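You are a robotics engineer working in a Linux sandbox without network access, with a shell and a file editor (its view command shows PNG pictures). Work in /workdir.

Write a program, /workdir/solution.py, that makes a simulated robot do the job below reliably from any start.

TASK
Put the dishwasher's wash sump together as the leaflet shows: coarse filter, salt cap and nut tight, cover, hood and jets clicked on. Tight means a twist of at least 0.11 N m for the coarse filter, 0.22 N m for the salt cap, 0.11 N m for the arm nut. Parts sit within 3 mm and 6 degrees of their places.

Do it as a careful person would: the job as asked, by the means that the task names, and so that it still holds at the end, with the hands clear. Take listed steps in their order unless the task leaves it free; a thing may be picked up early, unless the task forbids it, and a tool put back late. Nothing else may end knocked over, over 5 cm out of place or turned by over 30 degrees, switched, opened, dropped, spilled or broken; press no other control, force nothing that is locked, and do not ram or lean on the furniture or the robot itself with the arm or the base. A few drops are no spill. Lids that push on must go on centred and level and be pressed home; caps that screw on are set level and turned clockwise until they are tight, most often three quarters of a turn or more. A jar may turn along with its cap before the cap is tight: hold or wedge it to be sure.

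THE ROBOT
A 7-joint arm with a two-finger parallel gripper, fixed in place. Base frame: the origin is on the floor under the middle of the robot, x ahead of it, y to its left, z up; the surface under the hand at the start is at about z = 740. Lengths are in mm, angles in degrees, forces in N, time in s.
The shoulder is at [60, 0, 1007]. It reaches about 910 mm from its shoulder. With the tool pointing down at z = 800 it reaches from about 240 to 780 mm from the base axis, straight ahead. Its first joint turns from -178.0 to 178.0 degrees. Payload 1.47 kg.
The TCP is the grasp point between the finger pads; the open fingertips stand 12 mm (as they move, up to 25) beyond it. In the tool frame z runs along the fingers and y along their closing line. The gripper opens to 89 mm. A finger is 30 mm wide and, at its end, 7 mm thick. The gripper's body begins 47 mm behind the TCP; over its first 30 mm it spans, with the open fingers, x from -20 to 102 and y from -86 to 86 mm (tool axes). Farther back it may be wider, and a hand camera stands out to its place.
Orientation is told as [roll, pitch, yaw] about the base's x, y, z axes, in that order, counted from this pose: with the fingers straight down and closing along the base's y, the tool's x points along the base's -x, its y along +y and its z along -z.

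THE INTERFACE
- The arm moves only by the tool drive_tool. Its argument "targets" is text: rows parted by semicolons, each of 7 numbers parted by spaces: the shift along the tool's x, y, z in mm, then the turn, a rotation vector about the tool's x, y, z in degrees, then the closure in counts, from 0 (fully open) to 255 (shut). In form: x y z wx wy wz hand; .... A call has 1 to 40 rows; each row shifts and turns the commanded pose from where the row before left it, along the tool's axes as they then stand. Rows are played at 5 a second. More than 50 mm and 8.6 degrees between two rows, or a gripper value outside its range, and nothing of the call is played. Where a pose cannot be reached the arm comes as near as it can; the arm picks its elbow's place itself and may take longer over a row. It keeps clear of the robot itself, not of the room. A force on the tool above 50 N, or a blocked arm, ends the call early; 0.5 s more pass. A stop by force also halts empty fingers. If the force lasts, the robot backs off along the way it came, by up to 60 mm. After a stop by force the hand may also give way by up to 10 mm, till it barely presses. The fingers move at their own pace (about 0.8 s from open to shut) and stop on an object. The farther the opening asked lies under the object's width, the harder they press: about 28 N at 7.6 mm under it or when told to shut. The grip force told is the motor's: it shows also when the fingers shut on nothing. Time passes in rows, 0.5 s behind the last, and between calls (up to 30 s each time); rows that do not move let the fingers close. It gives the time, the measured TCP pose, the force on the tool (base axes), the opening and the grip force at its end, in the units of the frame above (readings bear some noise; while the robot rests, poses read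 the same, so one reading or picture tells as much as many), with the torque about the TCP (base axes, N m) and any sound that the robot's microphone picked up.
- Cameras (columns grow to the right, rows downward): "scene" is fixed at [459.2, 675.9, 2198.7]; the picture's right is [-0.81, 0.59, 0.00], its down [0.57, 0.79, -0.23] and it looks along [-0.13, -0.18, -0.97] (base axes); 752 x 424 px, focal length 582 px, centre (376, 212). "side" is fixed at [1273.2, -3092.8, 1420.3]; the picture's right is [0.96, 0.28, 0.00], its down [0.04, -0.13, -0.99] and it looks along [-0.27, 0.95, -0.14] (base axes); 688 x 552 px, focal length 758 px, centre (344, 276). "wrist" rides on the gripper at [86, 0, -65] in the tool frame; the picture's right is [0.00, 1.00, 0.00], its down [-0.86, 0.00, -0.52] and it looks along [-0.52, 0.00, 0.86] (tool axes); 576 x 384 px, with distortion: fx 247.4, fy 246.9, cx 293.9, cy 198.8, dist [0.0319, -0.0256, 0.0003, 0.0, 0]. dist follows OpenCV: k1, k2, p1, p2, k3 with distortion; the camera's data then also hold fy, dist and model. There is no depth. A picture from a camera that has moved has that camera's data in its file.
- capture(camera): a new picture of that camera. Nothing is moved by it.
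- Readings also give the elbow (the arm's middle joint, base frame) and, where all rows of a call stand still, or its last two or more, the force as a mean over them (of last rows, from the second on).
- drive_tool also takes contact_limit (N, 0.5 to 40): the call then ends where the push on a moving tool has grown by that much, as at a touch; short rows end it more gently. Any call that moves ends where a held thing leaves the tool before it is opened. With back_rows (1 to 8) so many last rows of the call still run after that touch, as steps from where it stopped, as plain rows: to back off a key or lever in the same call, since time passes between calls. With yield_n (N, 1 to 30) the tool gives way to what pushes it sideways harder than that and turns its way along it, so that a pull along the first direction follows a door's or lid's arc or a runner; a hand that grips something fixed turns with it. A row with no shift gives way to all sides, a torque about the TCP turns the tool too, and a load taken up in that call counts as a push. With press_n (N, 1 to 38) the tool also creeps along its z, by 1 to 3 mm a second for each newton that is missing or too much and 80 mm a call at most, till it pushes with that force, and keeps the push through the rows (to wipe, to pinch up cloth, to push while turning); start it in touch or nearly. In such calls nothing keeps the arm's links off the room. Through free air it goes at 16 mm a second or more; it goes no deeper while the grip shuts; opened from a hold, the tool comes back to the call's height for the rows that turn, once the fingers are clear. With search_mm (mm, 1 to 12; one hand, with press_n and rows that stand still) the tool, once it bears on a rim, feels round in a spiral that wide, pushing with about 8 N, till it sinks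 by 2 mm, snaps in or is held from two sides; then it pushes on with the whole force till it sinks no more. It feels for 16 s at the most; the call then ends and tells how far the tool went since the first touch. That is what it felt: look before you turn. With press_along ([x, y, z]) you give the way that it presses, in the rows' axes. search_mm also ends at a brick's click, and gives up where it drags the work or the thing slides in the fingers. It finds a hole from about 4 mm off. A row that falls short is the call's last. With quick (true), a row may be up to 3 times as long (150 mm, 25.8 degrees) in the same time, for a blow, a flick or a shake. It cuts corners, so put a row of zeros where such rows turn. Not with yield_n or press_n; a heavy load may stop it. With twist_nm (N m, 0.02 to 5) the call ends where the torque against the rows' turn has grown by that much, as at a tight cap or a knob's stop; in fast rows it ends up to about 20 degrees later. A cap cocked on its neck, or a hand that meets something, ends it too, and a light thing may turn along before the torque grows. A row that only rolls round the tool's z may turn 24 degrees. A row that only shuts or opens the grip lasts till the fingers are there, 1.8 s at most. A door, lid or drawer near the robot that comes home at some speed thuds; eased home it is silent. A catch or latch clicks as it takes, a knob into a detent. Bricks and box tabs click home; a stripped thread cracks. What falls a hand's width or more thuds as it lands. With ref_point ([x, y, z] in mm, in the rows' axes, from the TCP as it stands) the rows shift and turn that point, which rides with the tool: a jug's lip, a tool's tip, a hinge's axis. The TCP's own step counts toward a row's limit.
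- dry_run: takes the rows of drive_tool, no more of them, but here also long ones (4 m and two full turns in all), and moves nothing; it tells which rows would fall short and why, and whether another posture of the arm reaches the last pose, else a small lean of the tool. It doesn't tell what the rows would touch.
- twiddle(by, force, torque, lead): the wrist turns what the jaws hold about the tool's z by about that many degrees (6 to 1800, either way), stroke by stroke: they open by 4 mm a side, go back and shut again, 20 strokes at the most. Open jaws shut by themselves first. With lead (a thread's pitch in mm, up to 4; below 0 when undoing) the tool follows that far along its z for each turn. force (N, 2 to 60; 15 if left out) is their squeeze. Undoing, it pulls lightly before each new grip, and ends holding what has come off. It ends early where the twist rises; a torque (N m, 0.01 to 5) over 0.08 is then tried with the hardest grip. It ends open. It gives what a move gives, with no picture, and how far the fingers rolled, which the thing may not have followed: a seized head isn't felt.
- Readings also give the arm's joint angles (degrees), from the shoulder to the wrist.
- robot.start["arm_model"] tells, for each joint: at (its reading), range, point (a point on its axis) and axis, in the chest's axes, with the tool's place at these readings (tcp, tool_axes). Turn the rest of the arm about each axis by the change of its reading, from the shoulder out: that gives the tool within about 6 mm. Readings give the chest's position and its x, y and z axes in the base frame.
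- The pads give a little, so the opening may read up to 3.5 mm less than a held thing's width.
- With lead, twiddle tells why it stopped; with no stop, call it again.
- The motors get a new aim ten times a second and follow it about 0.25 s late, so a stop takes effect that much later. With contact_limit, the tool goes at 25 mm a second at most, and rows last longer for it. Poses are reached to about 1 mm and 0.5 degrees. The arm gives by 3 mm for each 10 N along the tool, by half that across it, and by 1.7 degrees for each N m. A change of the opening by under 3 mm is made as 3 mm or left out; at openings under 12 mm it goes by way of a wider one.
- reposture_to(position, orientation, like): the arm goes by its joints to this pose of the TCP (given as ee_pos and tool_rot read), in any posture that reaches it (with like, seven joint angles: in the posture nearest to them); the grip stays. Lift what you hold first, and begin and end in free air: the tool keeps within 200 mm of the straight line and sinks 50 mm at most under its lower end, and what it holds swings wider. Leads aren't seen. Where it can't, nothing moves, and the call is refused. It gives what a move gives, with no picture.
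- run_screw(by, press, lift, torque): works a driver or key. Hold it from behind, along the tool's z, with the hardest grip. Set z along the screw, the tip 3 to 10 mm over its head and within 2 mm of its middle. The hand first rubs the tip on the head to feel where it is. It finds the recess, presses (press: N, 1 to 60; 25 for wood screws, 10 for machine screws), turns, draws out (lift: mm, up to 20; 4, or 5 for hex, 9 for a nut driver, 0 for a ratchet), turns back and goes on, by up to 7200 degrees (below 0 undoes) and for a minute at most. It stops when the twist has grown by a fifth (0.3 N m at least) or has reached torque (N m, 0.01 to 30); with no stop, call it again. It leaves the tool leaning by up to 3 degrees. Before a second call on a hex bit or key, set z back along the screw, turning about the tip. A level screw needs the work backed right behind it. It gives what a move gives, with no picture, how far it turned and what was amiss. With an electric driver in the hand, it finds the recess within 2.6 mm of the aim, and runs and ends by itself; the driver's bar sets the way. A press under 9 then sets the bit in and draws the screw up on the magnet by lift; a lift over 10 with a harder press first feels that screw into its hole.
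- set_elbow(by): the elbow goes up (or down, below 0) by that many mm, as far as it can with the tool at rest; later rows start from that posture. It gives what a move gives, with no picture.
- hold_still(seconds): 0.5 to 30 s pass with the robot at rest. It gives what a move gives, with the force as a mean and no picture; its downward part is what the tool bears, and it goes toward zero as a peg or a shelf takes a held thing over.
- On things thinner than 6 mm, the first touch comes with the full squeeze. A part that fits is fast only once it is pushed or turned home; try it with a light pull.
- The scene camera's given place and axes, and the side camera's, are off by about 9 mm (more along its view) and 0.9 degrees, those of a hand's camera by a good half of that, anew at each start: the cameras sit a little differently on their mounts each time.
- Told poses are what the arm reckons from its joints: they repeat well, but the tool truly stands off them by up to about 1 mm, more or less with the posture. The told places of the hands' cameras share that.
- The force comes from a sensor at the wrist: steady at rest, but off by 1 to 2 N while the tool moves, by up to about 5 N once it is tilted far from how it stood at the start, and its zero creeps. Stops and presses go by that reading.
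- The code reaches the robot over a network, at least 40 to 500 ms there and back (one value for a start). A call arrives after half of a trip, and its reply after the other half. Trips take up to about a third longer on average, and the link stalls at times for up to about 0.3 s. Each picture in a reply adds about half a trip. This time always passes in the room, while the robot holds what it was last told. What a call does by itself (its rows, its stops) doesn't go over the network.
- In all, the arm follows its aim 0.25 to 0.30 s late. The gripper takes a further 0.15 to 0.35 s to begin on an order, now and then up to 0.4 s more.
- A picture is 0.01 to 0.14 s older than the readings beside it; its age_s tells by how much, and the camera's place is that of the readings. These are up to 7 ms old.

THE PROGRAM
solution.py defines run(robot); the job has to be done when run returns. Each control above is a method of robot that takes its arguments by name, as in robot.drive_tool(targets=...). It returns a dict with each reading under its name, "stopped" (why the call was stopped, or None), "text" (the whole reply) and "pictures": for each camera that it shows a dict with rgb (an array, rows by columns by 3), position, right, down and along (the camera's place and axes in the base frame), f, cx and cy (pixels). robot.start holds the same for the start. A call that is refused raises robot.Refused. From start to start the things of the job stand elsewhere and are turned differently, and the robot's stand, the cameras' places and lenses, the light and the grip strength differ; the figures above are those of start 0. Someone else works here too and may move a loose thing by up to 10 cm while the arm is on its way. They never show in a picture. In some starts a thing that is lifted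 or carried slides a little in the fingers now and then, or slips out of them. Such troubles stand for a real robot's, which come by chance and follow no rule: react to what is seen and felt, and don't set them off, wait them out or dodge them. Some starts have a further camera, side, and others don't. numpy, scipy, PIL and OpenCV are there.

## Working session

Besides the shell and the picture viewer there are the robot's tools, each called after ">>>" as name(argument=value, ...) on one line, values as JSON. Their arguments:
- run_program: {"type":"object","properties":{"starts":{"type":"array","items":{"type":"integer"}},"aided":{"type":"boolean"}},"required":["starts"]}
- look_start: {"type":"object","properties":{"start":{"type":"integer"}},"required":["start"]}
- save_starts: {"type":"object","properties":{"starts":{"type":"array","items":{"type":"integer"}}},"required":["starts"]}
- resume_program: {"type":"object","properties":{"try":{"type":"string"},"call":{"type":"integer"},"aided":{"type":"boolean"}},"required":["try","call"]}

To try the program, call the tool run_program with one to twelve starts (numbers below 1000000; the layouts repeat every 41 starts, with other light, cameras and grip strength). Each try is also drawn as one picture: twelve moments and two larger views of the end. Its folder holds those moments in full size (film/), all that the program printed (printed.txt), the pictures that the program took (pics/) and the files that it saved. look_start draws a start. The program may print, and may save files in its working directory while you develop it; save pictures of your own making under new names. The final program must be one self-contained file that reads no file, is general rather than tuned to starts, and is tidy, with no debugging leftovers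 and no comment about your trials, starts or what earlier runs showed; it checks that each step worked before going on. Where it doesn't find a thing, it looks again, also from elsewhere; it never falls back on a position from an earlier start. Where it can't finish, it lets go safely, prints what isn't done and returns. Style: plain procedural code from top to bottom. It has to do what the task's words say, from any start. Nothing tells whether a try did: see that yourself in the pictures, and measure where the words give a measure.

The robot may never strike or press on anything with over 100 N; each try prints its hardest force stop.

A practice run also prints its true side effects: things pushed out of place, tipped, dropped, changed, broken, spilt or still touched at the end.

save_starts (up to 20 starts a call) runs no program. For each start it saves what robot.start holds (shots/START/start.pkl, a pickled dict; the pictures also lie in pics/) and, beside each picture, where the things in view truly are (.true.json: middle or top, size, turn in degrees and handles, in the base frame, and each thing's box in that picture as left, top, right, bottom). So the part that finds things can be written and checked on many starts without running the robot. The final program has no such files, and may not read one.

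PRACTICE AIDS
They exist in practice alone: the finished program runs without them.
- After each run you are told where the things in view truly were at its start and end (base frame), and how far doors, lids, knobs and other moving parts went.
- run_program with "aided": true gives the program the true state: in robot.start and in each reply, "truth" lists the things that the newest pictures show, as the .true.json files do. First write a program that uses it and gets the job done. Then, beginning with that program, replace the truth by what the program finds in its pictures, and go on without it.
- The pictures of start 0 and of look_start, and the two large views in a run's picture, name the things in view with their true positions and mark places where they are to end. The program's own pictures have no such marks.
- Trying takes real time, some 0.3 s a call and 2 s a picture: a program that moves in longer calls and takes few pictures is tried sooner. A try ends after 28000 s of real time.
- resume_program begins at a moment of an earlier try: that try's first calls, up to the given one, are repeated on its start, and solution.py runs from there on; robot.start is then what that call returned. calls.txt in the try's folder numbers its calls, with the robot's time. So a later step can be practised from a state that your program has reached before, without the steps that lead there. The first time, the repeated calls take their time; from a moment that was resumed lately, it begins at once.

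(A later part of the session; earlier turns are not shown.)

```bash
cd /workdir; cat src/c_camera.py src/d_sump.py src/e_shapes.py
```

```text
# ---------------------------------------------------------------- the hand camera

def make_view(picture):
    """A picture with the pose that it was taken from, its colour gradients and its edges."""
    position, axes = measured_pose()
    u, _, vt = np.linalg.svd(np.array([picture["right"], picture["down"], picture["along"]], float))
    view = SimpleNamespace(
        told_axes=u @ vt, told_place=np.array(picture["position"], float), tcp=position, tool=axes,
        focal=np.array([picture["f"], picture["fy"]]), centre=np.array([picture["cx"], picture["cy"]]),
        dist=np.array(picture["dist"], float), opening=W.reading["width"], rgb=picture["rgb"])
    view.tone = cv2.GaussianBlur(np.sqrt(view.rgb.astype(np.float32) + 5), (0, 0), 0.7)
    view.gx, view.gy = cv2.Scharr(view.tone, -1, 1, 0) / 32, cv2.Scharr(view.tone, -1, 0, 1) / 32
    mask_fingers(view)
    return view


def look():
    return make_view(W.robot.capture(camera="wrist")["pictures"]["wrist"])


def camera(view, mount=None):
    """The camera's true axes (rows) and place; mount is its error: three turns, three shifts."""
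    mount = W.mount if mount is None else mount
    turn = cv2.Rodrigues(np.radians(mount[:3]))[0]
    return turn @ view.told_axes, view.told_place + view.told_axes.T @ mount[3:]


def project(view, points, mount=None):
    axes, place = camera(view, mount)
    local = (points - place) @ axes.T
    flat = local[..., :2] / np.maximum(local[..., 2:], 1.0)
    r2 = np.minimum((flat ** 2).sum(-1, keepdims=True), 2.5)
    k1, k2, p1 = view.dist[:3]
    bent = flat * (1 + k1 * r2 + k2 * r2 ** 2 + 2 * p1 * flat[..., 1:]) + p1 * r2 * np.array([0, 1])
    return bent * view.focal + view.centre


def sample(image, pixels):
    flat = pixels.reshape(-1, pixels.shape[-2], 2).astype(np.float32)
    values = cv2.remap(image, flat[..., 0], flat[..., 1], cv2.INTER_LINEAR, borderMode=cv2.BORDER_REPLICATE)
    return values.reshape(pixels.shape[:-1] + image.shape[2:])


def mask_fingers(view):
    """Mark where the picture shows the room, and there the edges as (cos, sin) of twice their angle."""
    view.clear = np.zeros(view.rgb.shape[:2], np.float32)
    view.clear[3:-3, 3:-3] = 1
    half, tip = view.opening / 2, tip_length(view.opening)
    for side in (-1, 1):
        for x, y0, y1, z0, z1 in ((15.5, -0.8, 8.5, tip + 0.8, tip - 45), (16, 0, 14, tip - 12, tip - 45),
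                                  (19, 0, 24, tip - 30, tip - 60), (21, 6, 38, tip - 45, tip - 80)):
            corners = np.array([[a, side * (half + b), c] for a in (-x, x) for b in (y0, y1) for c in (z0, z1)])
            pixels = project(view, view.tcp + corners @ view.tool.T)
            cv2.fillConvexPoly(view.clear, cv2.convexHull(np.round(pixels).astype(np.int32)), 0)
    xx, yy, xy = (view.gx ** 2).sum(2), (view.gy ** 2).sum(2), (view.gx * view.gy).sum(2)
    scale = view.clear / (xx + yy + 4 * np.median(xx + yy))
    view.edges = np.dstack([(yy - xx) * scale, -2 * xy * scale, view.clear])


def pose_to_see(target, distance, heading, lean):
    """Where the TCP has to be for the camera to look at the target from that distance."""
    local = np.array([86.0, 0.0, -65.0]) + distance * np.array([-0.518, 0.0, 0.856])
    return np.asarray(target, float) - tool_axes(heading, lean) @ local


def find_edges(view, points, tangents, outward, sign, span):
    """The strongest edge across each projected model point, within span pixels.

    sign is +1 where the picture gets brighter outward, -1 where it gets darker, 0 for any change.
    Returns the edge pixels, their normals and their strengths (0 where there is none)."""
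    pixels = project(view, points)
    along = project(view, points + 0.1 * tangents) - pixels
    normals = along[:, ::-1] * [1, -1] / (np.linalg.norm(along, axis=1, keepdims=True) + 1e-9)
    normals *= np.where(((project(view, points + 0.1 * outward) - pixels) * normals).sum(1) < 0, -1, 1)[:, None]
    steps = np.arange(-span, span + 0.01, 0.25)
    line = pixels[:, None] + steps[:, None] * normals[:, None]
    slope = sample(view.gx, line) * normals[:, None, :1] + sample(view.gy, line) * normals[:, None, 1:]
    sign = np.broadcast_to(sign, len(points))[:, None]
    slope = np.where(sign == 0, np.sqrt((slope ** 2).mean(-1)), sign * slope.mean(-1))
    best, peak = slope.argmax(1), slope.max(1)
    weights = np.maximum(0, slope - 0.7 * peak[:, None]) * (abs(steps - steps[best][:, None]) < 1.6)
    offset = (weights * steps).sum(1) / (weights.sum(1) + 1e-9)
    valid = (best > 0) & (best < len(steps) - 1) & (peak > 0.1) & (sample(view.clear, line).min(1) > 0.5)
    return pixels + offset[:, None] * normals, normals, peak * valid


# ---------------------------------------------------------------- the sump

def on_sump(u, v, z=0.0, sump=None):
    """A point of the sump's frame in the base frame; sump is x, y, table height and turn."""
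    sump = W.sump if sump is None else sump
    u, v, z = (np.asarray(a, float)[..., None] for a in (u, v, z))
    return sump[:3] + u * direction(sump[3]) + v * direction(sump[3] + 90) + z * UP


def in_sump(point):
    offset = np.asarray(point, float) - W.sump[:3]
    return np.stack([offset @ direction(W.sump[3]), offset @ direction(W.sump[3] + 90), offset[..., 2]], -1)


def circle_response(view, grid, radius, cell):
    """How well a circle that is darker inside fits at each point of a level grid."""
    pixels = project(view, grid)
    grey = cv2.GaussianBlur(sample(view.tone.mean(2), pixels), (0, 0), 0.6)
    gx, gy = cv2.Scharr(grey, -1, 1, 0) / 32, cv2.Scharr(grey, -1, 0, 1) / 32
    weight = (sample(view.clear, pixels) > 0.5) / (np.hypot(gx, gy) + 0.25)
    size = int(radius / cell) + 3
    y, x = np.mgrid[-size:size + 1, -size:size + 1]
    distance = np.hypot(x, y) + 1e-6
    ring = np.exp(-0.5 * ((distance - radius / cell) / 0.6) ** 2)
    ring /= ring.sum()
    return (cv2.filter2D(gx * weight, -1, ring * x / distance) + cv2.filter2D(gy * weight, -1, ring * y / distance))


def detect_sump(view):
    """The best place for the pattern of the sump's four rims in one picture, and its score."""
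    cell = 2.0
    grid = np.stack(np.meshgrid(np.arange(-100, 900, cell), np.arange(-500, 900, cell), [0.0]), -1)[:, :, 0]
    rims = [BOSSES[name] for name in ("bowl", "pump", "valve", "salt")]
    maps = [circle_response(view, grid + (TABLE_Z + z) * UP, r, cell).astype(np.float32) for _, _, z, r in rims]
    maps = [cv2.dilate(m, np.ones((2, 2), np.uint8)) for m in maps]
    best = (-1.0, None)
    for turn in np.arange(-180.0, 180.0, 2.0):
        total = 0
        for (u, v, _, _), response in zip(rims, maps):
            dx, dy, _ = (u * direction(turn) + v * direction(turn + 90)) / cell
            total = total + cv2.warpAffine(response, np.array([[1, 0, -dx], [0, 1, -dy]]), response.shape[::-1])
        peak = np.unravel_index(total.argmax(), total.shape)
        if total[peak] / 4 > best[0]:
            best = (total[peak] / 4, np.array([*grid[peak][:2], TABLE_Z, turn]))
    return best


def rim_points(names, sump):
    """Points round the named rims, with their tangents, outward directions and edge signs."""
    angles = np.arange(0, 360, 7.5)
    outward = np.tile([direction(angle) for angle in angles], (len(names), 1))
    u, v, z, radius = np.repeat([BOSSES[name] for name in names], len(angles), axis=0).T
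    signs = np.repeat([name != "tower" for name in names], len(angles)).astype(int)
    return on_sump(u, v, z, sump) + radius[:, None] * outward, np.cross(UP, outward), outward, signs


def calibrate(views, spans):
    """Fit the camera's mount and the sump's pose to the rims; returns the share of edges that agree."""
    names = list(BOSSES)
    for span in spans:
        points, tangents, outward, signs = rim_points(names, W.sump)
        edges = [find_edges(view, points, tangents, outward, signs, span) for view in views]

        def errors(x):
            model = rim_points(names, x[6:])[0]
            parts = [((project(view, model, x[:6]) - pixels) * normals).sum(1)[strength > 0]
                     for view, (pixels, normals, strength) in zip(views, edges)]
            return np.concatenate(parts + [x[:3] / 1.5, x[3:6] / 15, np.full(3000, x[8] - TABLE_Z)])

        fit = least_squares(errors, np.r_[W.mount, W.sump], loss="cauchy", f_scale=max(0.4, span / 6), max_nfev=15)
        W.mount, W.sump = fit.x[:6], fit.x[6:]
    return (abs(fit.fun[:-3006]) < 0.6).sum() / (len(views) * len(points))


def align_views(views):
    """A first mount and sump pose that explain where each picture puts the sump; False if they disagree."""
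    rims = np.array(list(BOSSES.values())).T[:3]
    seen = [(view, project(view, on_sump(*rims, sump))) for view, (score, sump) in zip(views, map(detect_sump, views))
            if score > 0.3 and np.linalg.norm(sump[:2] - W.sump[:2]) < 40 and abs(wrap(sump[3] - W.sump[3])) < 12]
    if len(seen) < 4:
        return False

    def errors(x):
        parts = [(project(view, on_sump(*rims, x[6:]), x[:6]) - pixels).ravel() for view, pixels in seen]
        return np.concatenate(parts + [x[:3] / 0.3, x[3:6] / 2, [(x[8] - TABLE_Z) * 3]])

    fit = least_squares(errors, np.r_[W.mount, W.sump], loss="soft_l1")
    W.mount, W.sump = fit.x[:6], fit.x[6:]
    return True


def find_sump():
    """Look over the table until the sump shows, then walk round it; returns the views of that walk."""
    first = bearing(W.position)
    reposture(SHOULDER + 400 * direction(first) + 70 * UP, tool_axes(first, LOOK_LEAN))
    best = (-1.0, None)
    for distance, angle in ((450, 25), (450, -10), (450, 55), (350, 10), (550, 40), (400, -45), (400, 85), (500, 0)):
        move(SHOULDER + distance * direction(angle) + 50 * UP, angle, LOOK_LEAN)
        raise_elbow()
        best = max(best, detect_sump(look()), key=lambda found: found[0])
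        note("sump score", best)
        if best[0] > 0.45 or (angle >= 40 and best[0] > 0.35):
            W.sump, best, views = best[1], (-1.0, None), []
            for swing, lean, distance in ((0, 0, 260), (-70, 25, 220), (-140, 0, 250), (-40, -10, 260),
                                          (70, 25, 220), (130, 0, 250)):
                heading = bearing(W.sump) + swing
                move(pose_to_see(on_sump(0, -10, 45), distance, heading, lean), heading, lean)
                raise_elbow()
                views.append(look())
            if align_views(views) and calibrate(views, (4, 3, 2, 1.5)) > 0.4:
                return views
            W.mount = np.zeros(6)
    raise Mishap("the sump was not found")


def measure_sump(views):
    """Look at the sump from close by, to learn its pose and how the camera truly sits on the hand."""
    for u, v, z, heading in ((-15, 70, 90, 130), (10, 85, 90, 70), (50, -17, 150, 0), (-55, -40, 85, 0),
                             (45, -105, 90, -60), (-50, -70, 85, -125)):
        travel(on_sump(u, v, z), W.sump[3] + heading, 0)
        views.append(look())
    for view in views:
        mask_fingers(view)
    agreement = calibrate(views, (3, 2, 1.5, 1.5))
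    note("sump", W.sump.round(2), "mount", W.mount.round(2), "agreement", agreement)
    if agreement < 0.3:
        raise Mishap("the sump's rims could not be measured")


def find_rim(boss, view):
    """The middle of a boss's rim, where this picture shows it."""
    points, tangents, outward, signs = rim_points([boss], W.sump)
    shift = np.zeros(3)
    for span in (3, 2, 1.5):
        found, normals, strength = find_edges(view, points + shift, tangents, outward, signs, span)

        def errors(x):
            return np.r_[((project(view, points + [*x, 0]) - found) * normals).sum(1)[strength > 0], x / 2]

        shift[:2] = least_squares(errors, shift[:2], loss="cauchy", f_scale=0.5).x
    return on_sump(*BOSSES[boss][:3]) + shift

# ---------------------------------------------------------------- matching shapes to pictures

def turned(angle, axis=UP):
    return cv2.Rodrigues(np.radians(angle) * np.asarray(axis, float))[0]


def make_thing(kind, foot, axes=np.eye(3)):
    return SimpleNamespace(kind=kind, foot=np.array(foot, float), axes=axes)


def size_of(kind):
    """A part's largest radius and its height."""
    return np.max(PROFILES[kind], axis=0)


def middle(thing):
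    return thing.foot + size_of(thing.kind)[1] / 2 * thing.axes[:, 2]


def tilt_of(thing):
    return np.degrees(np.arccos(np.clip(thing.axes[2, 2], -1, 1)))


def azimuth(vector):
    return np.degrees(np.arctan2(vector[1], vector[0]))


def swung(thing, turn):
    """The thing as it would be after that turn about its middle."""
    return make_thing(thing.kind, middle(thing) + turn @ (thing.foot - middle(thing)), turn @ thing.axes)


def pointed(thing, way):
    """The thing as it would be after the least turn that points its axis that way."""
    return swung(thing, Rotation.align_vectors([way], [thing.axes[:, 2]])[0].as_matrix())


def flipped(thing):
    return swung(thing, turned(180, thing.axes[:, 0]))


def circle(radius, height, count, x=0.0):
    """Points on a level circle, and their tangents."""
    angles = np.linspace(0, 2 * np.pi, count, endpoint=False)
    outward = np.column_stack([np.cos(angles), np.sin(angles), 0 * angles])
    return radius * outward + [x, 0, height], np.cross(UP, outward)


@lru_cache(maxsize=None)
def section(kind):
    """The inside of a part's half section, as a picture with 4 pixels to the mm."""
    inside = np.zeros((260, 260), np.uint8)
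    cv2.fillPoly(inside, [np.round((np.array(PROFILES[kind]) + [0, 2]) * 64).astype(np.int32)], 1, shift=4)
    inside[:, :2] = inside[:, 2:3]
    return cv2.erode(inside, np.ones((3, 3), np.uint8))


def shows(kind, points, sight):
    """Which points of a part its own body does not hide from an eye in that direction."""
    ray = points[:, None] + sight * np.arange(0.7, 2 * max(size_of(kind)), 1.0)[:, None]
    rows, columns = (ray[..., 2] + 2) * 4 + 0.5, np.hypot(ray[..., 0], ray[..., 1]) * 4 + 0.5
    return ~section(kind)[np.clip(rows.astype(int), 0, 259), np.clip(columns.astype(int), 0, 259)].any(1)


@lru_cache(maxsize=None)
def round_outline(kind, slope, distance):
    """What an eye toward +x sees of a round part: edge points, their tangents and surface points."""
    eye = size_of(kind)[1] / 2 * UP + distance * np.array([np.cos(np.radians(slope)), 0, np.sin(np.radians(slope))])
    corners, edges, skin = np.array(PROFILES[kind], float), [], []
    for (r, z), (dr, dz) in zip(corners, np.roll(corners, -1, axis=0) - corners):
        if r > 0:
            edges.append(circle(r, z, int(np.clip(2 * r, 12, 48))))
        cosine = (dz * r + dr * (eye[2] - z)) / (dz * eye[0] + 1e-9)
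        if dz > 3 and r > 0 and abs(cosine) < 1:
            for side in (-1, 1):
                outward = np.array([cosine, side * np.sqrt(1 - cosine ** 2), 0])
                steps = np.linspace(0, 1, int(dz / 3) + 2)[1:-1, None]
                edges.append(((r + steps * dr) * outward + (z + steps * dz) * UP,
                              np.tile((dr * outward + dz * UP) / np.hypot(dr, dz), (len(steps), 1))))
        if r + dr / 2 > 2 and dz >= -0.5:
            skin.append(circle(r + dr / 2, z + dz / 2, 16)[0])
    points, tangents = (np.concatenate(pieces) for pieces in zip(*edges))
    skin = np.concatenate(skin)
    seen = shows(kind, points, unit(eye - points)[:, None])
    return points[seen], tangents[seen], skin[shows(kind, skin, unit(eye - skin)[:, None])]


@lru_cache(maxsize=None)
def blade_outline():
    """Edge points and tangents of the spray arm's blades, nozzles and pegs."""
    x = np.r_[-136:-25:4.0, 28:137:4.0]
    edges = [(np.column_stack([x, side * (20.3 - 0.0636 * abs(x)), 0 * x + 16]),
              np.column_stack([1 + 0 * x, -side * 0.0636 * np.sign(x), 0 * x])) for side in (-1, 1)]
    edges += [circle(1.8, 16, 8, x) for x in NOZZLES] + [circle(4.3, 24, 14, x) for x in PEGS]
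    return tuple(np.concatenate(pieces) for pieces in zip(*edges))


def rail_points(rails, lines):
    """Points on top of the rails that the rings come on, in lines at these distances from their middle."""
    along, across = np.meshgrid(np.arange(-108, 109, 4), lines)
    return rails.foot + np.column_stack([along.ravel(), across.ravel()]) @ rails.axes.T[:2] + RAIL_HEIGHT * UP


def outline(thing, view):
    """The thing's edge points, their tangents and its surface points that face the view."""
    if thing.kind == "rails":
        return rail_points(thing, (-11.2, -5.2, 5.2, 11.2)), thing.axes[:, 0], None
    eye = (camera(view)[1] - middle(thing)) @ thing.axes
    slope = np.degrees(np.arctan2(eye[2], np.hypot(*eye[:2])))
    distance = 1.2 ** round(np.log(np.linalg.norm(eye)) / np.log(1.2))
    shape = round_outline(thing.kind, min(2 * round(slope / 2), 89), distance)
    facing = thing.axes @ turned(np.degrees(np.arctan2(eye[1], eye[0])))
    points, tangents, skin = (part @ facing.T for part in shape)
    if thing.kind == "spray arm":
        on_top = points @ thing.axes[:, 2] > 9
        points, tangents = (np.concatenate([hub[on_top], blade @ thing.axes.T])
                            for hub, blade in zip((points, tangents), blade_outline()))
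    if hasattr(thing, "shown"):
        keep = thing.shown(points @ thing.axes)
        points, tangents = points[keep], tangents[keep]
    return thing.foot + points, tangents, thing.foot + skin


def shifted_pixels(view, points, shifts):
    pixels = project(view, points)
    slopes = np.stack([project(view, points + step) - pixels for step in np.eye(3)])
    return pixels + (shifts @ slopes.reshape(3, -1)).reshape(len(shifts), -1, 2)


def edge_score(thing, views, shifts=np.zeros((1, 3))):
    """How well the pictures' edges follow the thing's outline (1 at best), for each shift of it."""
    total = seen = count = 0
    for view in views:
        points, tangents, _ = outline(thing, view)
        along = project(view, points + 0.1 * tangents) - project(view, points)
        angle = 2 * np.arctan2(along[:, 1], along[:, 0])
        values = sample(view.edges, shifted_pixels(view, points, shifts))
        total = total + values[..., 0] @ np.cos(angle) + values[..., 1] @ np.sin(angle)
        seen, count = seen + values[..., 2].sum(1), max(count, len(points))
    return total / np.maximum(seen + 0.1 * count, 0.5 * count)


def level_shifts(span, step):
    u, v = np.meshgrid(*2 * [np.arange(-span, span + 0.01, step)])
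    return on_sump(u.ravel(), v.ravel()) - W.sump[:3]


def refine(thing, views, shifts, turns=(), spans=(2.5, 1.5, 1.5)):
    """Fit the thing's pose to the pictures' edges, along and about the given directions only."""
    twists = np.array([[*shift, 0, 0, 0] for shift in shifts] + [[0, 0, 0, *np.radians(turn)] for turn in turns])
    for span in spans:
        centre, rows, errors = middle(thing), [], []
        for view in views:
            points, tangents, _ = outline(thing, view)
            found, normals, strength = find_edges(view, points, tangents, UP, 0, span)
            pixels, good = project(view, points), strength > 0.15
            moved = points + twists[:, None, :3] + np.cross(twists[:, None, 3:], points - centre)
            rows.append(((project(view, moved) - pixels) * normals).sum(2).T[good])
            errors.append(((found - pixels) * normals).sum(1)[good])
        rows, errors, step = np.concatenate(rows), np.concatenate(errors), np.zeros(len(twists))
        for _ in range(6):
            weighted = rows.T / (1 + ((errors - rows @ step) / (0.3 * span)) ** 2)
            step = np.linalg.solve(weighted @ rows + 0.3 * np.eye(len(twists)), weighted @ errors)
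        shift, turn = np.split(step @ twists, 2)
        turn = cv2.Rodrigues(turn)[0]
        thing.foot, thing.axes = centre + shift + turn @ (thing.foot - centre), turn @ thing.axes
    thing.score = edge_score(thing, views)[0]
    return thing
```

```bash
cd /workdir; cat src/f_search.py src/g_plan.py
```

```text
# ---------------------------------------------------------------- finding the parts

def add_tints(view, table=None):
    """Give the view its colours against those of the table, which are taken from the view if not given."""
    logs = np.log(cv2.GaussianBlur(view.rgb.astype(np.float32), (0, 0), 0.8) + 8)
    tints = logs @ np.array([[1 / 3, 1, -0.5], [1 / 3, 0, 1], [1 / 3, -1, -0.5]], np.float32)
    if table is None:
        pixels = project(view, on_sump(*np.mgrid[-200:160:8, -370:340:8]).reshape(-1, 3))
        table = np.median(sample(tints, pixels)[sample(view.clear, pixels) > 0.5], axis=0)
    view.table = table
    view.tints = np.dstack([(tints - table) * view.clear[..., None], view.clear])
    return view


def likeness(kind, tints, slack=1.0):
    """How well these colours suit a kind of part, from 0 to 1."""
    colour = np.array(COLOURS[kind])
    spread = slack * (np.array([0.25, 0.12, 0.05]) + 0.2 * np.linalg.norm(colour[1:]) * np.array([0.3, 1, 0.6]))
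    return np.exp(-0.5 * (((tints - colour) / spread) ** 2).sum(-1))


def colour_score(thing, views, shifts=np.zeros((1, 3))):
    """How well the pictures' colour suits the thing (1 at best), for each shift of it."""
    total = sum(sample(view.tints, shifted_pixels(view, outline(thing, view)[2], shifts)).sum(1) for view in views)
    return likeness(thing.kind, total[:, :3] / (total[:, 3:] + 1e-3)) * (total[:, 3] > 3)


def best_match(choices, views, shifts):
    """The likeliest of these poses of a thing, each tried at all the shifts."""
    scores = np.array([edge_score(choice, views, shifts) * colour_score(choice, views, shifts) ** 0.2
                       for choice in choices])
    index, shift = np.unravel_index(scores.argmax(), scores.shape)
    best = make_thing(choices[index].kind, choices[index].foot + shifts[shift], choices[index].axes)
    best.score = scores.max()
    return best


def grid_of(*lines):
    """All sums of one vector from each line; a line is a direction, how far it goes either way, and its step."""
    shifts = np.zeros((1, 3))
    for way, span, step in lines:
        shifts = (shifts[:, None] + np.arange(-span, span + 0.01, step)[:, None] * way).reshape(-1, 3)
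    return shifts


def views_of(point, views, margin=15):
    size = np.array(views[0].rgb.shape[1::-1])
    return [view for view in views if (abs(project(view, point) - size / 2) < size / 2 + margin).all()]


def peg_evidence(arm, views):
    """Above zero where the middle peg is on the arm's +x blade; on the other, three nozzles look alike."""
    patch, total = grid_of((arm.axes[:, 0], 5, 0.5), (arm.axes[:, 1], 5, 0.5)) + 16 * arm.axes[:, 2], 0.0
    for view in views:
        for side in (-1, 1):
            along = side * np.array([NOZZLES[3], PEGS[1], NOZZLES[4]])
            pixels = project(view, arm.foot + patch + along[:, None, None] * arm.axes[:, 0])
            if sample(view.clear, pixels).min() > 0.9:
                inner, spot, outer = (values - np.median(values) for values in sample(view.tone, pixels).mean(2))
                nozzle = (inner + outer) / 2
                if inner @ outer > 0.5 * np.linalg.norm(inner) * np.linalg.norm(outer):
                    oddness = ((spot - nozzle) ** 2).sum() / (nozzle ** 2).sum()
                    total += side * np.clip(np.log(oddness / 0.3), -1.5, 1.5)
    return total


def turn_arm(arm, views, angles):
    """Turn the spray arm about its hub to where its blades and pegs are seen."""
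    choices = [make_thing(arm.kind, arm.foot, turned(angle) @ arm.axes) for angle in angles]
    arm.axes = max(choices, key=lambda choice: edge_score(choice, views)[0]).axes
    refine(arm, views, np.eye(3)[:2], [UP])
    if peg_evidence(arm, views) < 0:
        arm.axes = arm.axes @ turned(180)
    return refine(arm, views, np.eye(3)[:2], [UP])


def candidates(kind, heights, places, views, count):
    """The likeliest spots for a part that stands upright within 20 mm of the places, at one of these heights."""
    shifts, found = level_shifts(20, 2), []
    for place in places:
        near = views_of(place, views)
        for height in heights if near else []:
            thing = make_thing(kind, place + height * UP)
            thing.shown = lambda points: np.hypot(*points.T[:2]) < 60
            colour = colour_score(thing, near, shifts)
            if colour.max() > 0.2:
                likely = shifts[colour > 0.2]
                scores = edge_score(thing, near, likely) * colour[colour > 0.2] ** 0.2
                found.append((scores.max(), make_thing(kind, thing.foot + likely[scores.argmax()])))
    best = [thing for _, thing in sorted(found, key=lambda entry: -entry[0])[:count]]
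    for thing in best:
        near = views_of(thing.foot, views, 60)
        if kind == "spray arm":
            turn_arm(thing, near, np.arange(0, 180, 1.5))
        else:
            refine(thing, near, np.eye(3)[:2])
        thing.score *= colour_score(thing, near)[0] ** 0.2
    return sorted(best, key=lambda thing: -thing.score)


def footprint(thing):
    """Upright columns that cover the thing, as rows of x, y, radius and the height of the top."""
    radius, height = size_of(thing.kind)
    if thing.kind == "spray arm":
        along = np.linspace(-136, 136, 19)
        centres = middle(thing) + along[:, None] * thing.axes[:, 0]
        return np.column_stack([centres[:, :2], 21.7 - 0.07 * abs(along), centres[:, 2] + 15])
    upright, flat = abs(thing.axes[2, 2]), np.hypot(*thing.axes[:2, 2])
    x, y, z = middle(thing)
    return np.array([[x, y, np.hypot(radius, flat * height / 2), z + upright * height / 2 + flat * radius]])


def overlap(one, other):
    a, b = footprint(one), footprint(other)
    return (np.linalg.norm(a[:, None, :2] - b[:, :2], axis=2) < a[:, None, 2] + b[:, 2] - 5).any()


def mistaken(thing):
    """Whether a match rests on the edges of a part that is known to be there."""
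    own = points_of(thing)
    return any((cKDTree(points_of(other)).query(own)[0] < 4.5).mean() > 0.42
               or np.linalg.norm(middle(thing) - middle(other)) < 9
               for other in W.loose + W.fitted if other.kind not in SEALS)


def find_leaflet(views):
    """The middle of the leaflet's lower edge in the sump's frame, and its turn."""
    along = np.r_[np.linspace(-205, 205, 42), np.repeat([-210, 210], 14)]
    up = np.r_[np.zeros(42), np.tile(np.linspace(5, 135, 14), 2)]
    inward = np.array([[0, 1]] * 42 + [[1, 0]] * 14 + [[-1, 0]] * 14)
    u, v = np.mgrid[130:250:2.5, -70:120:3.0].reshape(2, -1)
    best = (-1.0, None)
    for turn in np.arange(-14.0, 14.1, 1.0):
        sheet = np.array([direction(W.sump[3] + turn + 90), 0.454 * direction(W.sump[3] + turn) + 0.891 * UP])
        contrast = 0
        for view in views:
            outside, inside = (sample(view.tints, shifted_pixels(
                view, on_sump(190, 0) + (np.column_stack([along, up]) + side * inward) @ sheet,
                on_sump(u - 190, v) - W.sump[:3])) for side in (-2.5, 2.5))
            seen = (outside[..., 3] > 0.99) & (inside[..., 3] > 0.99)
            contrast = contrast + (seen * np.clip((inside - outside) @ [0.3, -1, 2, 0], -0.2, 0.2)).sum(1)
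        index = contrast.argmax()
        best = max(best, (contrast[index], (u[index], v[index], turn)))
    return best[1]


def find_parts(views, wanted, least=0.22):
    """Share out the likeliest spots on the table among the wanted kinds of part."""
    u, v = np.mgrid[-200:281:40, -360:341:40].reshape(2, -1)
    off_sump = (abs(u) > 55) | (abs(v) > 90)
    spots = []
    for kind in set(wanted):
        heights = (RAIL_HEIGHT, 0) if kind in RINGS else (0,)
        spots += candidates(kind, heights, on_sump(u[off_sump], v[off_sump]), views, 4 + 2 * wanted.count(kind))
    found = []
    for spot in sorted(spots, key=lambda thing: -thing.score):
        u, v, _ = in_sump(spot.foot)
        if (spot.score > least and (abs(u) > 75 or abs(v) > 110)
                and sum(thing.kind == spot.kind for thing in found) < wanted.count(spot.kind)
                and not any(overlap(spot, thing) for thing in found + W.loose)):
            found.append(spot)
    return found


def look_down(u, v, distance=300):
    """A view of the table from straight above that point."""
    heading = W.sump[3]
    poses = [(pose_to_see(on_sump(u, v), distance, heading, lean), heading, lean) for lean in (LOOK_LEAN, 24, 16, 8, 0)]
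    travel(*next((pose for pose in poses if in_reach(pose[0], tool_axes(*pose[1:]), 14)), poses[-1]), FULL_OPENING)
    return add_tints(look())


def survey(shift=0):
    """Pictures from above of the whole work area."""
    return [look_down(u + shift, v + shift)
            for u, v in ((-110, -250), (90, -250), (90, 0), (90, 250), (-110, 250), (-110, 0), (-10, -40))]


def rails_under_rings():
    """The rails, by the places of the rings on them; None if that cannot be told."""
    rings = {thing.kind: thing.foot for thing in W.loose if thing.kind in RINGS and in_sump(thing.foot)[2] > 5}
    if len(rings) < 2:
        return None
    order = [kind for kind in RINGS if kind in rings]
    along = unit(rings[order[0]] - rings[order[-1]])
    centre = rings[order[0]] - {"pump seal": 79, "salt seal": -5}[order[0]] * along
    return make_thing("rails", centre - RAIL_HEIGHT * UP, turned(azimuth(along)))


def follow_rails(views):
    """Find the rails again near where they were, since a touch may shift them."""
    near = [softened(view, 0.8) for view in views_of(W.rails.foot, views)]
    best, found = 0.2, W.rails
    for angle in np.arange(-20, 20.1, 1.0) if near else []:
        rails = make_thing("rails", W.rails.foot, turned(angle) @ W.rails.axes)
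        shifts = grid_of((rails.axes[:, 0], 40, 4), (rails.axes[:, 1], 39, 1.5))
        scores = edge_score(rails, near, shifts)
        if scores.max() > best:
            best, found = scores.max(), make_thing("rails", rails.foot + shifts[scores.argmax()], rails.axes)
    note('rails', in_sump(found.foot).round(1), round(azimuth(found.axes[:, 0]) - W.sump[3], 1), round(best, 2))
    W.rails = found


def take_stock():
    """Find the leaflet and the loose parts, as they stand at the start."""
    W.first_views = survey()
    W.leaflet = find_leaflet(W.first_views)
    W.table = np.median([view.table for view in W.first_views], axis=0)
    W.loose = find_parts(W.first_views, list(PROFILES) + 2 * ["spray jet"])
    W.first_stock = [make_thing(thing.kind, thing.foot, thing.axes) for thing in W.loose]
    W.rails = rails_under_rings()
    note("leaflet", W.leaflet, [(t.kind, in_sump(t.foot).round().tolist(), round(t.score, 2)) for t in W.loose if t.score < 0.5], len(W.loose))

# ---------------------------------------------------------------- keeping clear of things

def column(x, y, radius, top):
    """Points on the side and the top of an upright cylinder that stands on the table."""
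    count = max(8, int(radius))
    rings = [circle(radius, z, count)[0] for z in np.arange(top, W.sump[2], -10.0)]
    rings += [circle(r, top, count)[0] for r in np.arange(radius - 8, 0, -8.0)]
    return np.concatenate(rings) + [x, y, 0]


def block(u0, u1, v0, v1, top, spacing):
    """Points on a block that stands on the table, square to the sump."""
    u, v, z = np.meshgrid(*(np.linspace(a, b, int((b - a) / spacing) + 2) for a, b in ((u0, u1), (v0, v1), (0, top))))
    skin = (u == u0) | (u == u1) | (v == v0) | (v == v1) | (z == top)
    return on_sump(u[skin], v[skin], z[skin])


def points_of(thing):
    """Points on the outside of a part."""
    radius, height = size_of(thing.kind)
    corners = [corner for corner in PROFILES[thing.kind] if corner[0] > 0]
    corners += [((r + r2) / 2, (z + z2) / 2) for (r, z), (r2, z2) in zip(corners, corners[1:])
                if max(abs(r2 - r), z2 - z) > 12]
    points = [circle(r, z, max(12, int(r)))[0] for r, z in corners] + [circle(radius / 2, height, 6)[0]]
    if thing.kind == "impeller":
        points.append(circle(16, 14, 16)[0])
    if thing.kind == "spray arm":
        points += [[[x, side * (20.5 - 0.064 * abs(x)), z] for x in np.linspace(-145, 145, 37)
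                    for side in (-1, 1) for z in (0, 16)], [[x, 0, 24] for x in PEGS]]
    return thing.foot + np.concatenate(points) @ thing.axes.T


def room_points():
    """The sump, the leaflet, the rails, the wall and the neighbouring kit."""
    points = [column(*on_sump(*BOSSES[name][:2])[:2], radius, W.sump[2] + top) for name, radius, top in COLUMNS]
    points += [block(*box) for box in BLOCKS]
    u, v, turn = W.leaflet
    along, up, back = np.meshgrid(np.linspace(-212, 212, 36), np.linspace(0, 265, 24), [0, 0.5, 1])
    keep = (back == 0) | (abs(along) == 212)
    depth = 0.51 * up + back * (193 - 0.728 * up)
    points.append(on_sump(u, v) + depth[keep, None] * direction(W.sump[3] + turn)
                  + along[keep, None] * direction(W.sump[3] + turn + 90) + up[keep, None] * UP)
    if W.rails:
        points.append(rail_points(W.rails, (-11, 0, 11)))
    return np.concatenate(points)


def obstacles(but=None):
    return np.concatenate([room_points()] + [points_of(thing) for thing in W.loose + W.fitted if thing is not but])


def hand_boxes(opening):
    """The hand as boxes in the tool's frame, on the +y side: lowest and highest corners."""
    y, tip = opening / 2, tip_length(opening)
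    return np.array([[[-15.5, y, tip - 41], [15.5, y + 7.5, tip]],
                     [[-9, y, tip - 41], [9, y + 14, tip - 9]],
                     [[-17, y, tip - 60], [17, y + 24, tip - 41]],
                     [[-20, 0, -77], [20, y + 42, tip - 55]],
                     [[-20, 0, -110], [102, 52, -47]],
                     [[-48, 0, -260], [48, 62, -77]],
                     [[-70, 0, -320], [70, 70, -200]]])


def clearance(points, position, axes, openings):
    """The least distance between the hand, at any of these openings, and the points."""
    local = (points - position) @ axes
    local[:, 1] = abs(local[:, 1])
    local = local[(local[:, 0] > -90) & (local[:, 0] < 125) & (local[:, 1] < 110) & (local[:, 2] < 50)]
    boxes = np.concatenate([hand_boxes(opening) for opening in openings])
    outside = np.maximum(boxes[:, None, 0] - local, local - boxes[:, None, 1])
    return (np.linalg.norm(np.maximum(outside, 0), axis=2) + np.minimum(outside.max(2), 0)).min(initial=20.0)


def carried(position=None, axes=None):
    """The held part as it stands with the tool in that pose (or in its present one)."""
    position, axes = measured_pose() if position is None else (position, axes)
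    return make_thing(W.held.kind, position + axes @ W.held.foot, axes @ W.held.axes)


def hand_depth(axes, opening):
    """How far the hand reaches under the TCP."""
    tip = tip_length(opening)
    corners = np.array([[-15.5, 0, tip], [15.5, 0, tip], [102, 0, -47], [-20, 0, tip - 55], [-48, 0, -77]])
    return -(corners @ axes[2]).min()


def part_depth(held, axes):
    """How far a held part reaches under the TCP."""
    return -(points_of(held) @ axes[2]).min()


def depth_under_tcp(axes):
    return max(hand_depth(axes, W.reading["width"]), part_depth(W.held, axes) if W.held else 0)


def room_on_way(poses, points, opening):
    """The least clearance of the hand and of what it holds along these poses, up to 10 mm."""
    points = points[points[:, 2] > min(position[2] - depth_under_tcp(axes) for position, axes in poses[::4]) - 15]
    room = min(clearance(points, *pose, [opening]) for pose in poses)
    if W.held:
        swept = np.concatenate([position + points_of(W.held) @ axes.T for position, axes in poses])
        room = min(room, cKDTree(points).query(swept, distance_upper_bound=20)[0].min())
    return min(room, 10) - 8 * (not all(in_reach(*pose, spare=0) for pose in poses[::2]))


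def lifted(position, heading, lean, level):
    """The pose straight over this one at that height, or as near under it as the arm gets."""
    for height in np.arange(level, position[2], -10.0):
        if height < position[2] + 60 or in_reach(np.array([*position[:2], height]), tool_axes(heading, lean), 3):
            return np.array([*position[:2], height]), heading, lean
    return position, heading, lean


def stops_between(start, end, level, detour):
    """The corners of a way at that height or over it; a detour turns the hand in the middle of the arm's reach."""
    start, end = lifted(*start, level), lifted(*end, level)
    if not detour:
        return [start, end]
    angle = bearing((start[0] + end[0]) / 2)
    place = SHOULDER + 400 * direction(angle) + (max(start[0][2], end[0][2], level) - SHOULDER[2]) * UP
    turning = [(place, heading + angle - bearing(position), lean) for position, heading, lean in (start, end)]
    return [start, *turning, end]


def plan_way(position, heading, lean, opening):
    """The corners of the lowest way to a pose that clears everything, or None."""
    start, points = (W.position, *heading_and_lean(W.axes)), obstacles()
    floor = W.sump[2] + CARRY_HEIGHT + max(depth_under_tcp(W.axes), depth_under_tcp(tool_axes(heading, lean)))
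    room, best = min(1, room_on_way([(W.position, W.axes)], points, opening) - 1), None
    for detour in (False, True):
        for level in floor + np.arange(0, 200, 15.0):
            stops = stops_between(start, (position, heading, lean), level, detour)
            poses = [pose for here, there in zip(stops, stops[1:]) for pose in path_from(*here, *there, 12)]
            found = room_on_way(poses, points, opening)
            if found > room + 0.5:
                room, best = found, stops
            if room > 9:
                break
        if room > 6:
            break
    if room < 8 or detour: note("NARROW WAY", room, detour, best is None)
    return best


def travel(position, heading, lean, opening=None):
    """Go up, across and down to a pose."""
    end = (np.array(position, float), heading, lean)
    stops = plan_way(*end, opening or W.reading["width"])
    if stops is None:
        raise NoWay("there is no clear way for the hand")
    if stops[0][0][2] > W.position[2] + 1:
        go(path_from(W.position, *stops[0][1:], *stops[0], 25))
    if opening is not None:
        W.closure = counts(opening)
    for here, there in zip(stops, stops[1:]):
        poses = path_from(*here, *there, 40)
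        leg = int(np.ceil(len(poses) / (1 + abs(bearing(here[0]) - bearing(there[0])) // 35)))
        for first in range(0, len(poses), leg):
            go(poses[first:first + leg])
            raise_elbow()
    if W.position[2] > end[0][2] + 1:
        go(path_from(*stops[-1], *end, 25))


def go(poses):
    """Drive through free air, where any stop is a mishap."""
    for _ in range(3):
        stopped = drive(poses)
        if stopped:
            raise Mishap("the arm was stopped: " + stopped)
        if np.linalg.norm(measured_pose()[0] - W.position) < 6:
            return
        note("SHORT", (measured_pose()[0] - W.position).round(1), W.reading["joint angles"])
        goal = W.position, *heading_and_lean(W.axes)
        W.position, W.axes = measured_pose()
        poses = path_from(W.position, *heading_and_lean(W.axes), *goal, 15)
    raise Mishap("the arm fell short of its pose")


def pose_margin(points, position, axes, openings):
    """The room round the hand on its way down to a pose; below zero where it cannot get there."""
    if not all(in_reach(position + rise * UP, axes) for rise in (0, 70)):
        return -99.0
    return min(clearance(points, position + rise * UP, axes, openings) for rise in (0, 30, 60))


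def withdraw():
    """Rise over the work and take up a well-bent posture, with the camera looking down."""
    heading = bearing(W.sump)
    position = SHOULDER + 430 * direction(heading) + 20 * UP
    try:
        travel(position, heading, LOOK_LEAN)
    finally:
        if W.position[2] > W.sump[2] + 180:
            reposture(position, tool_axes(heading, LOOK_LEAN))
```

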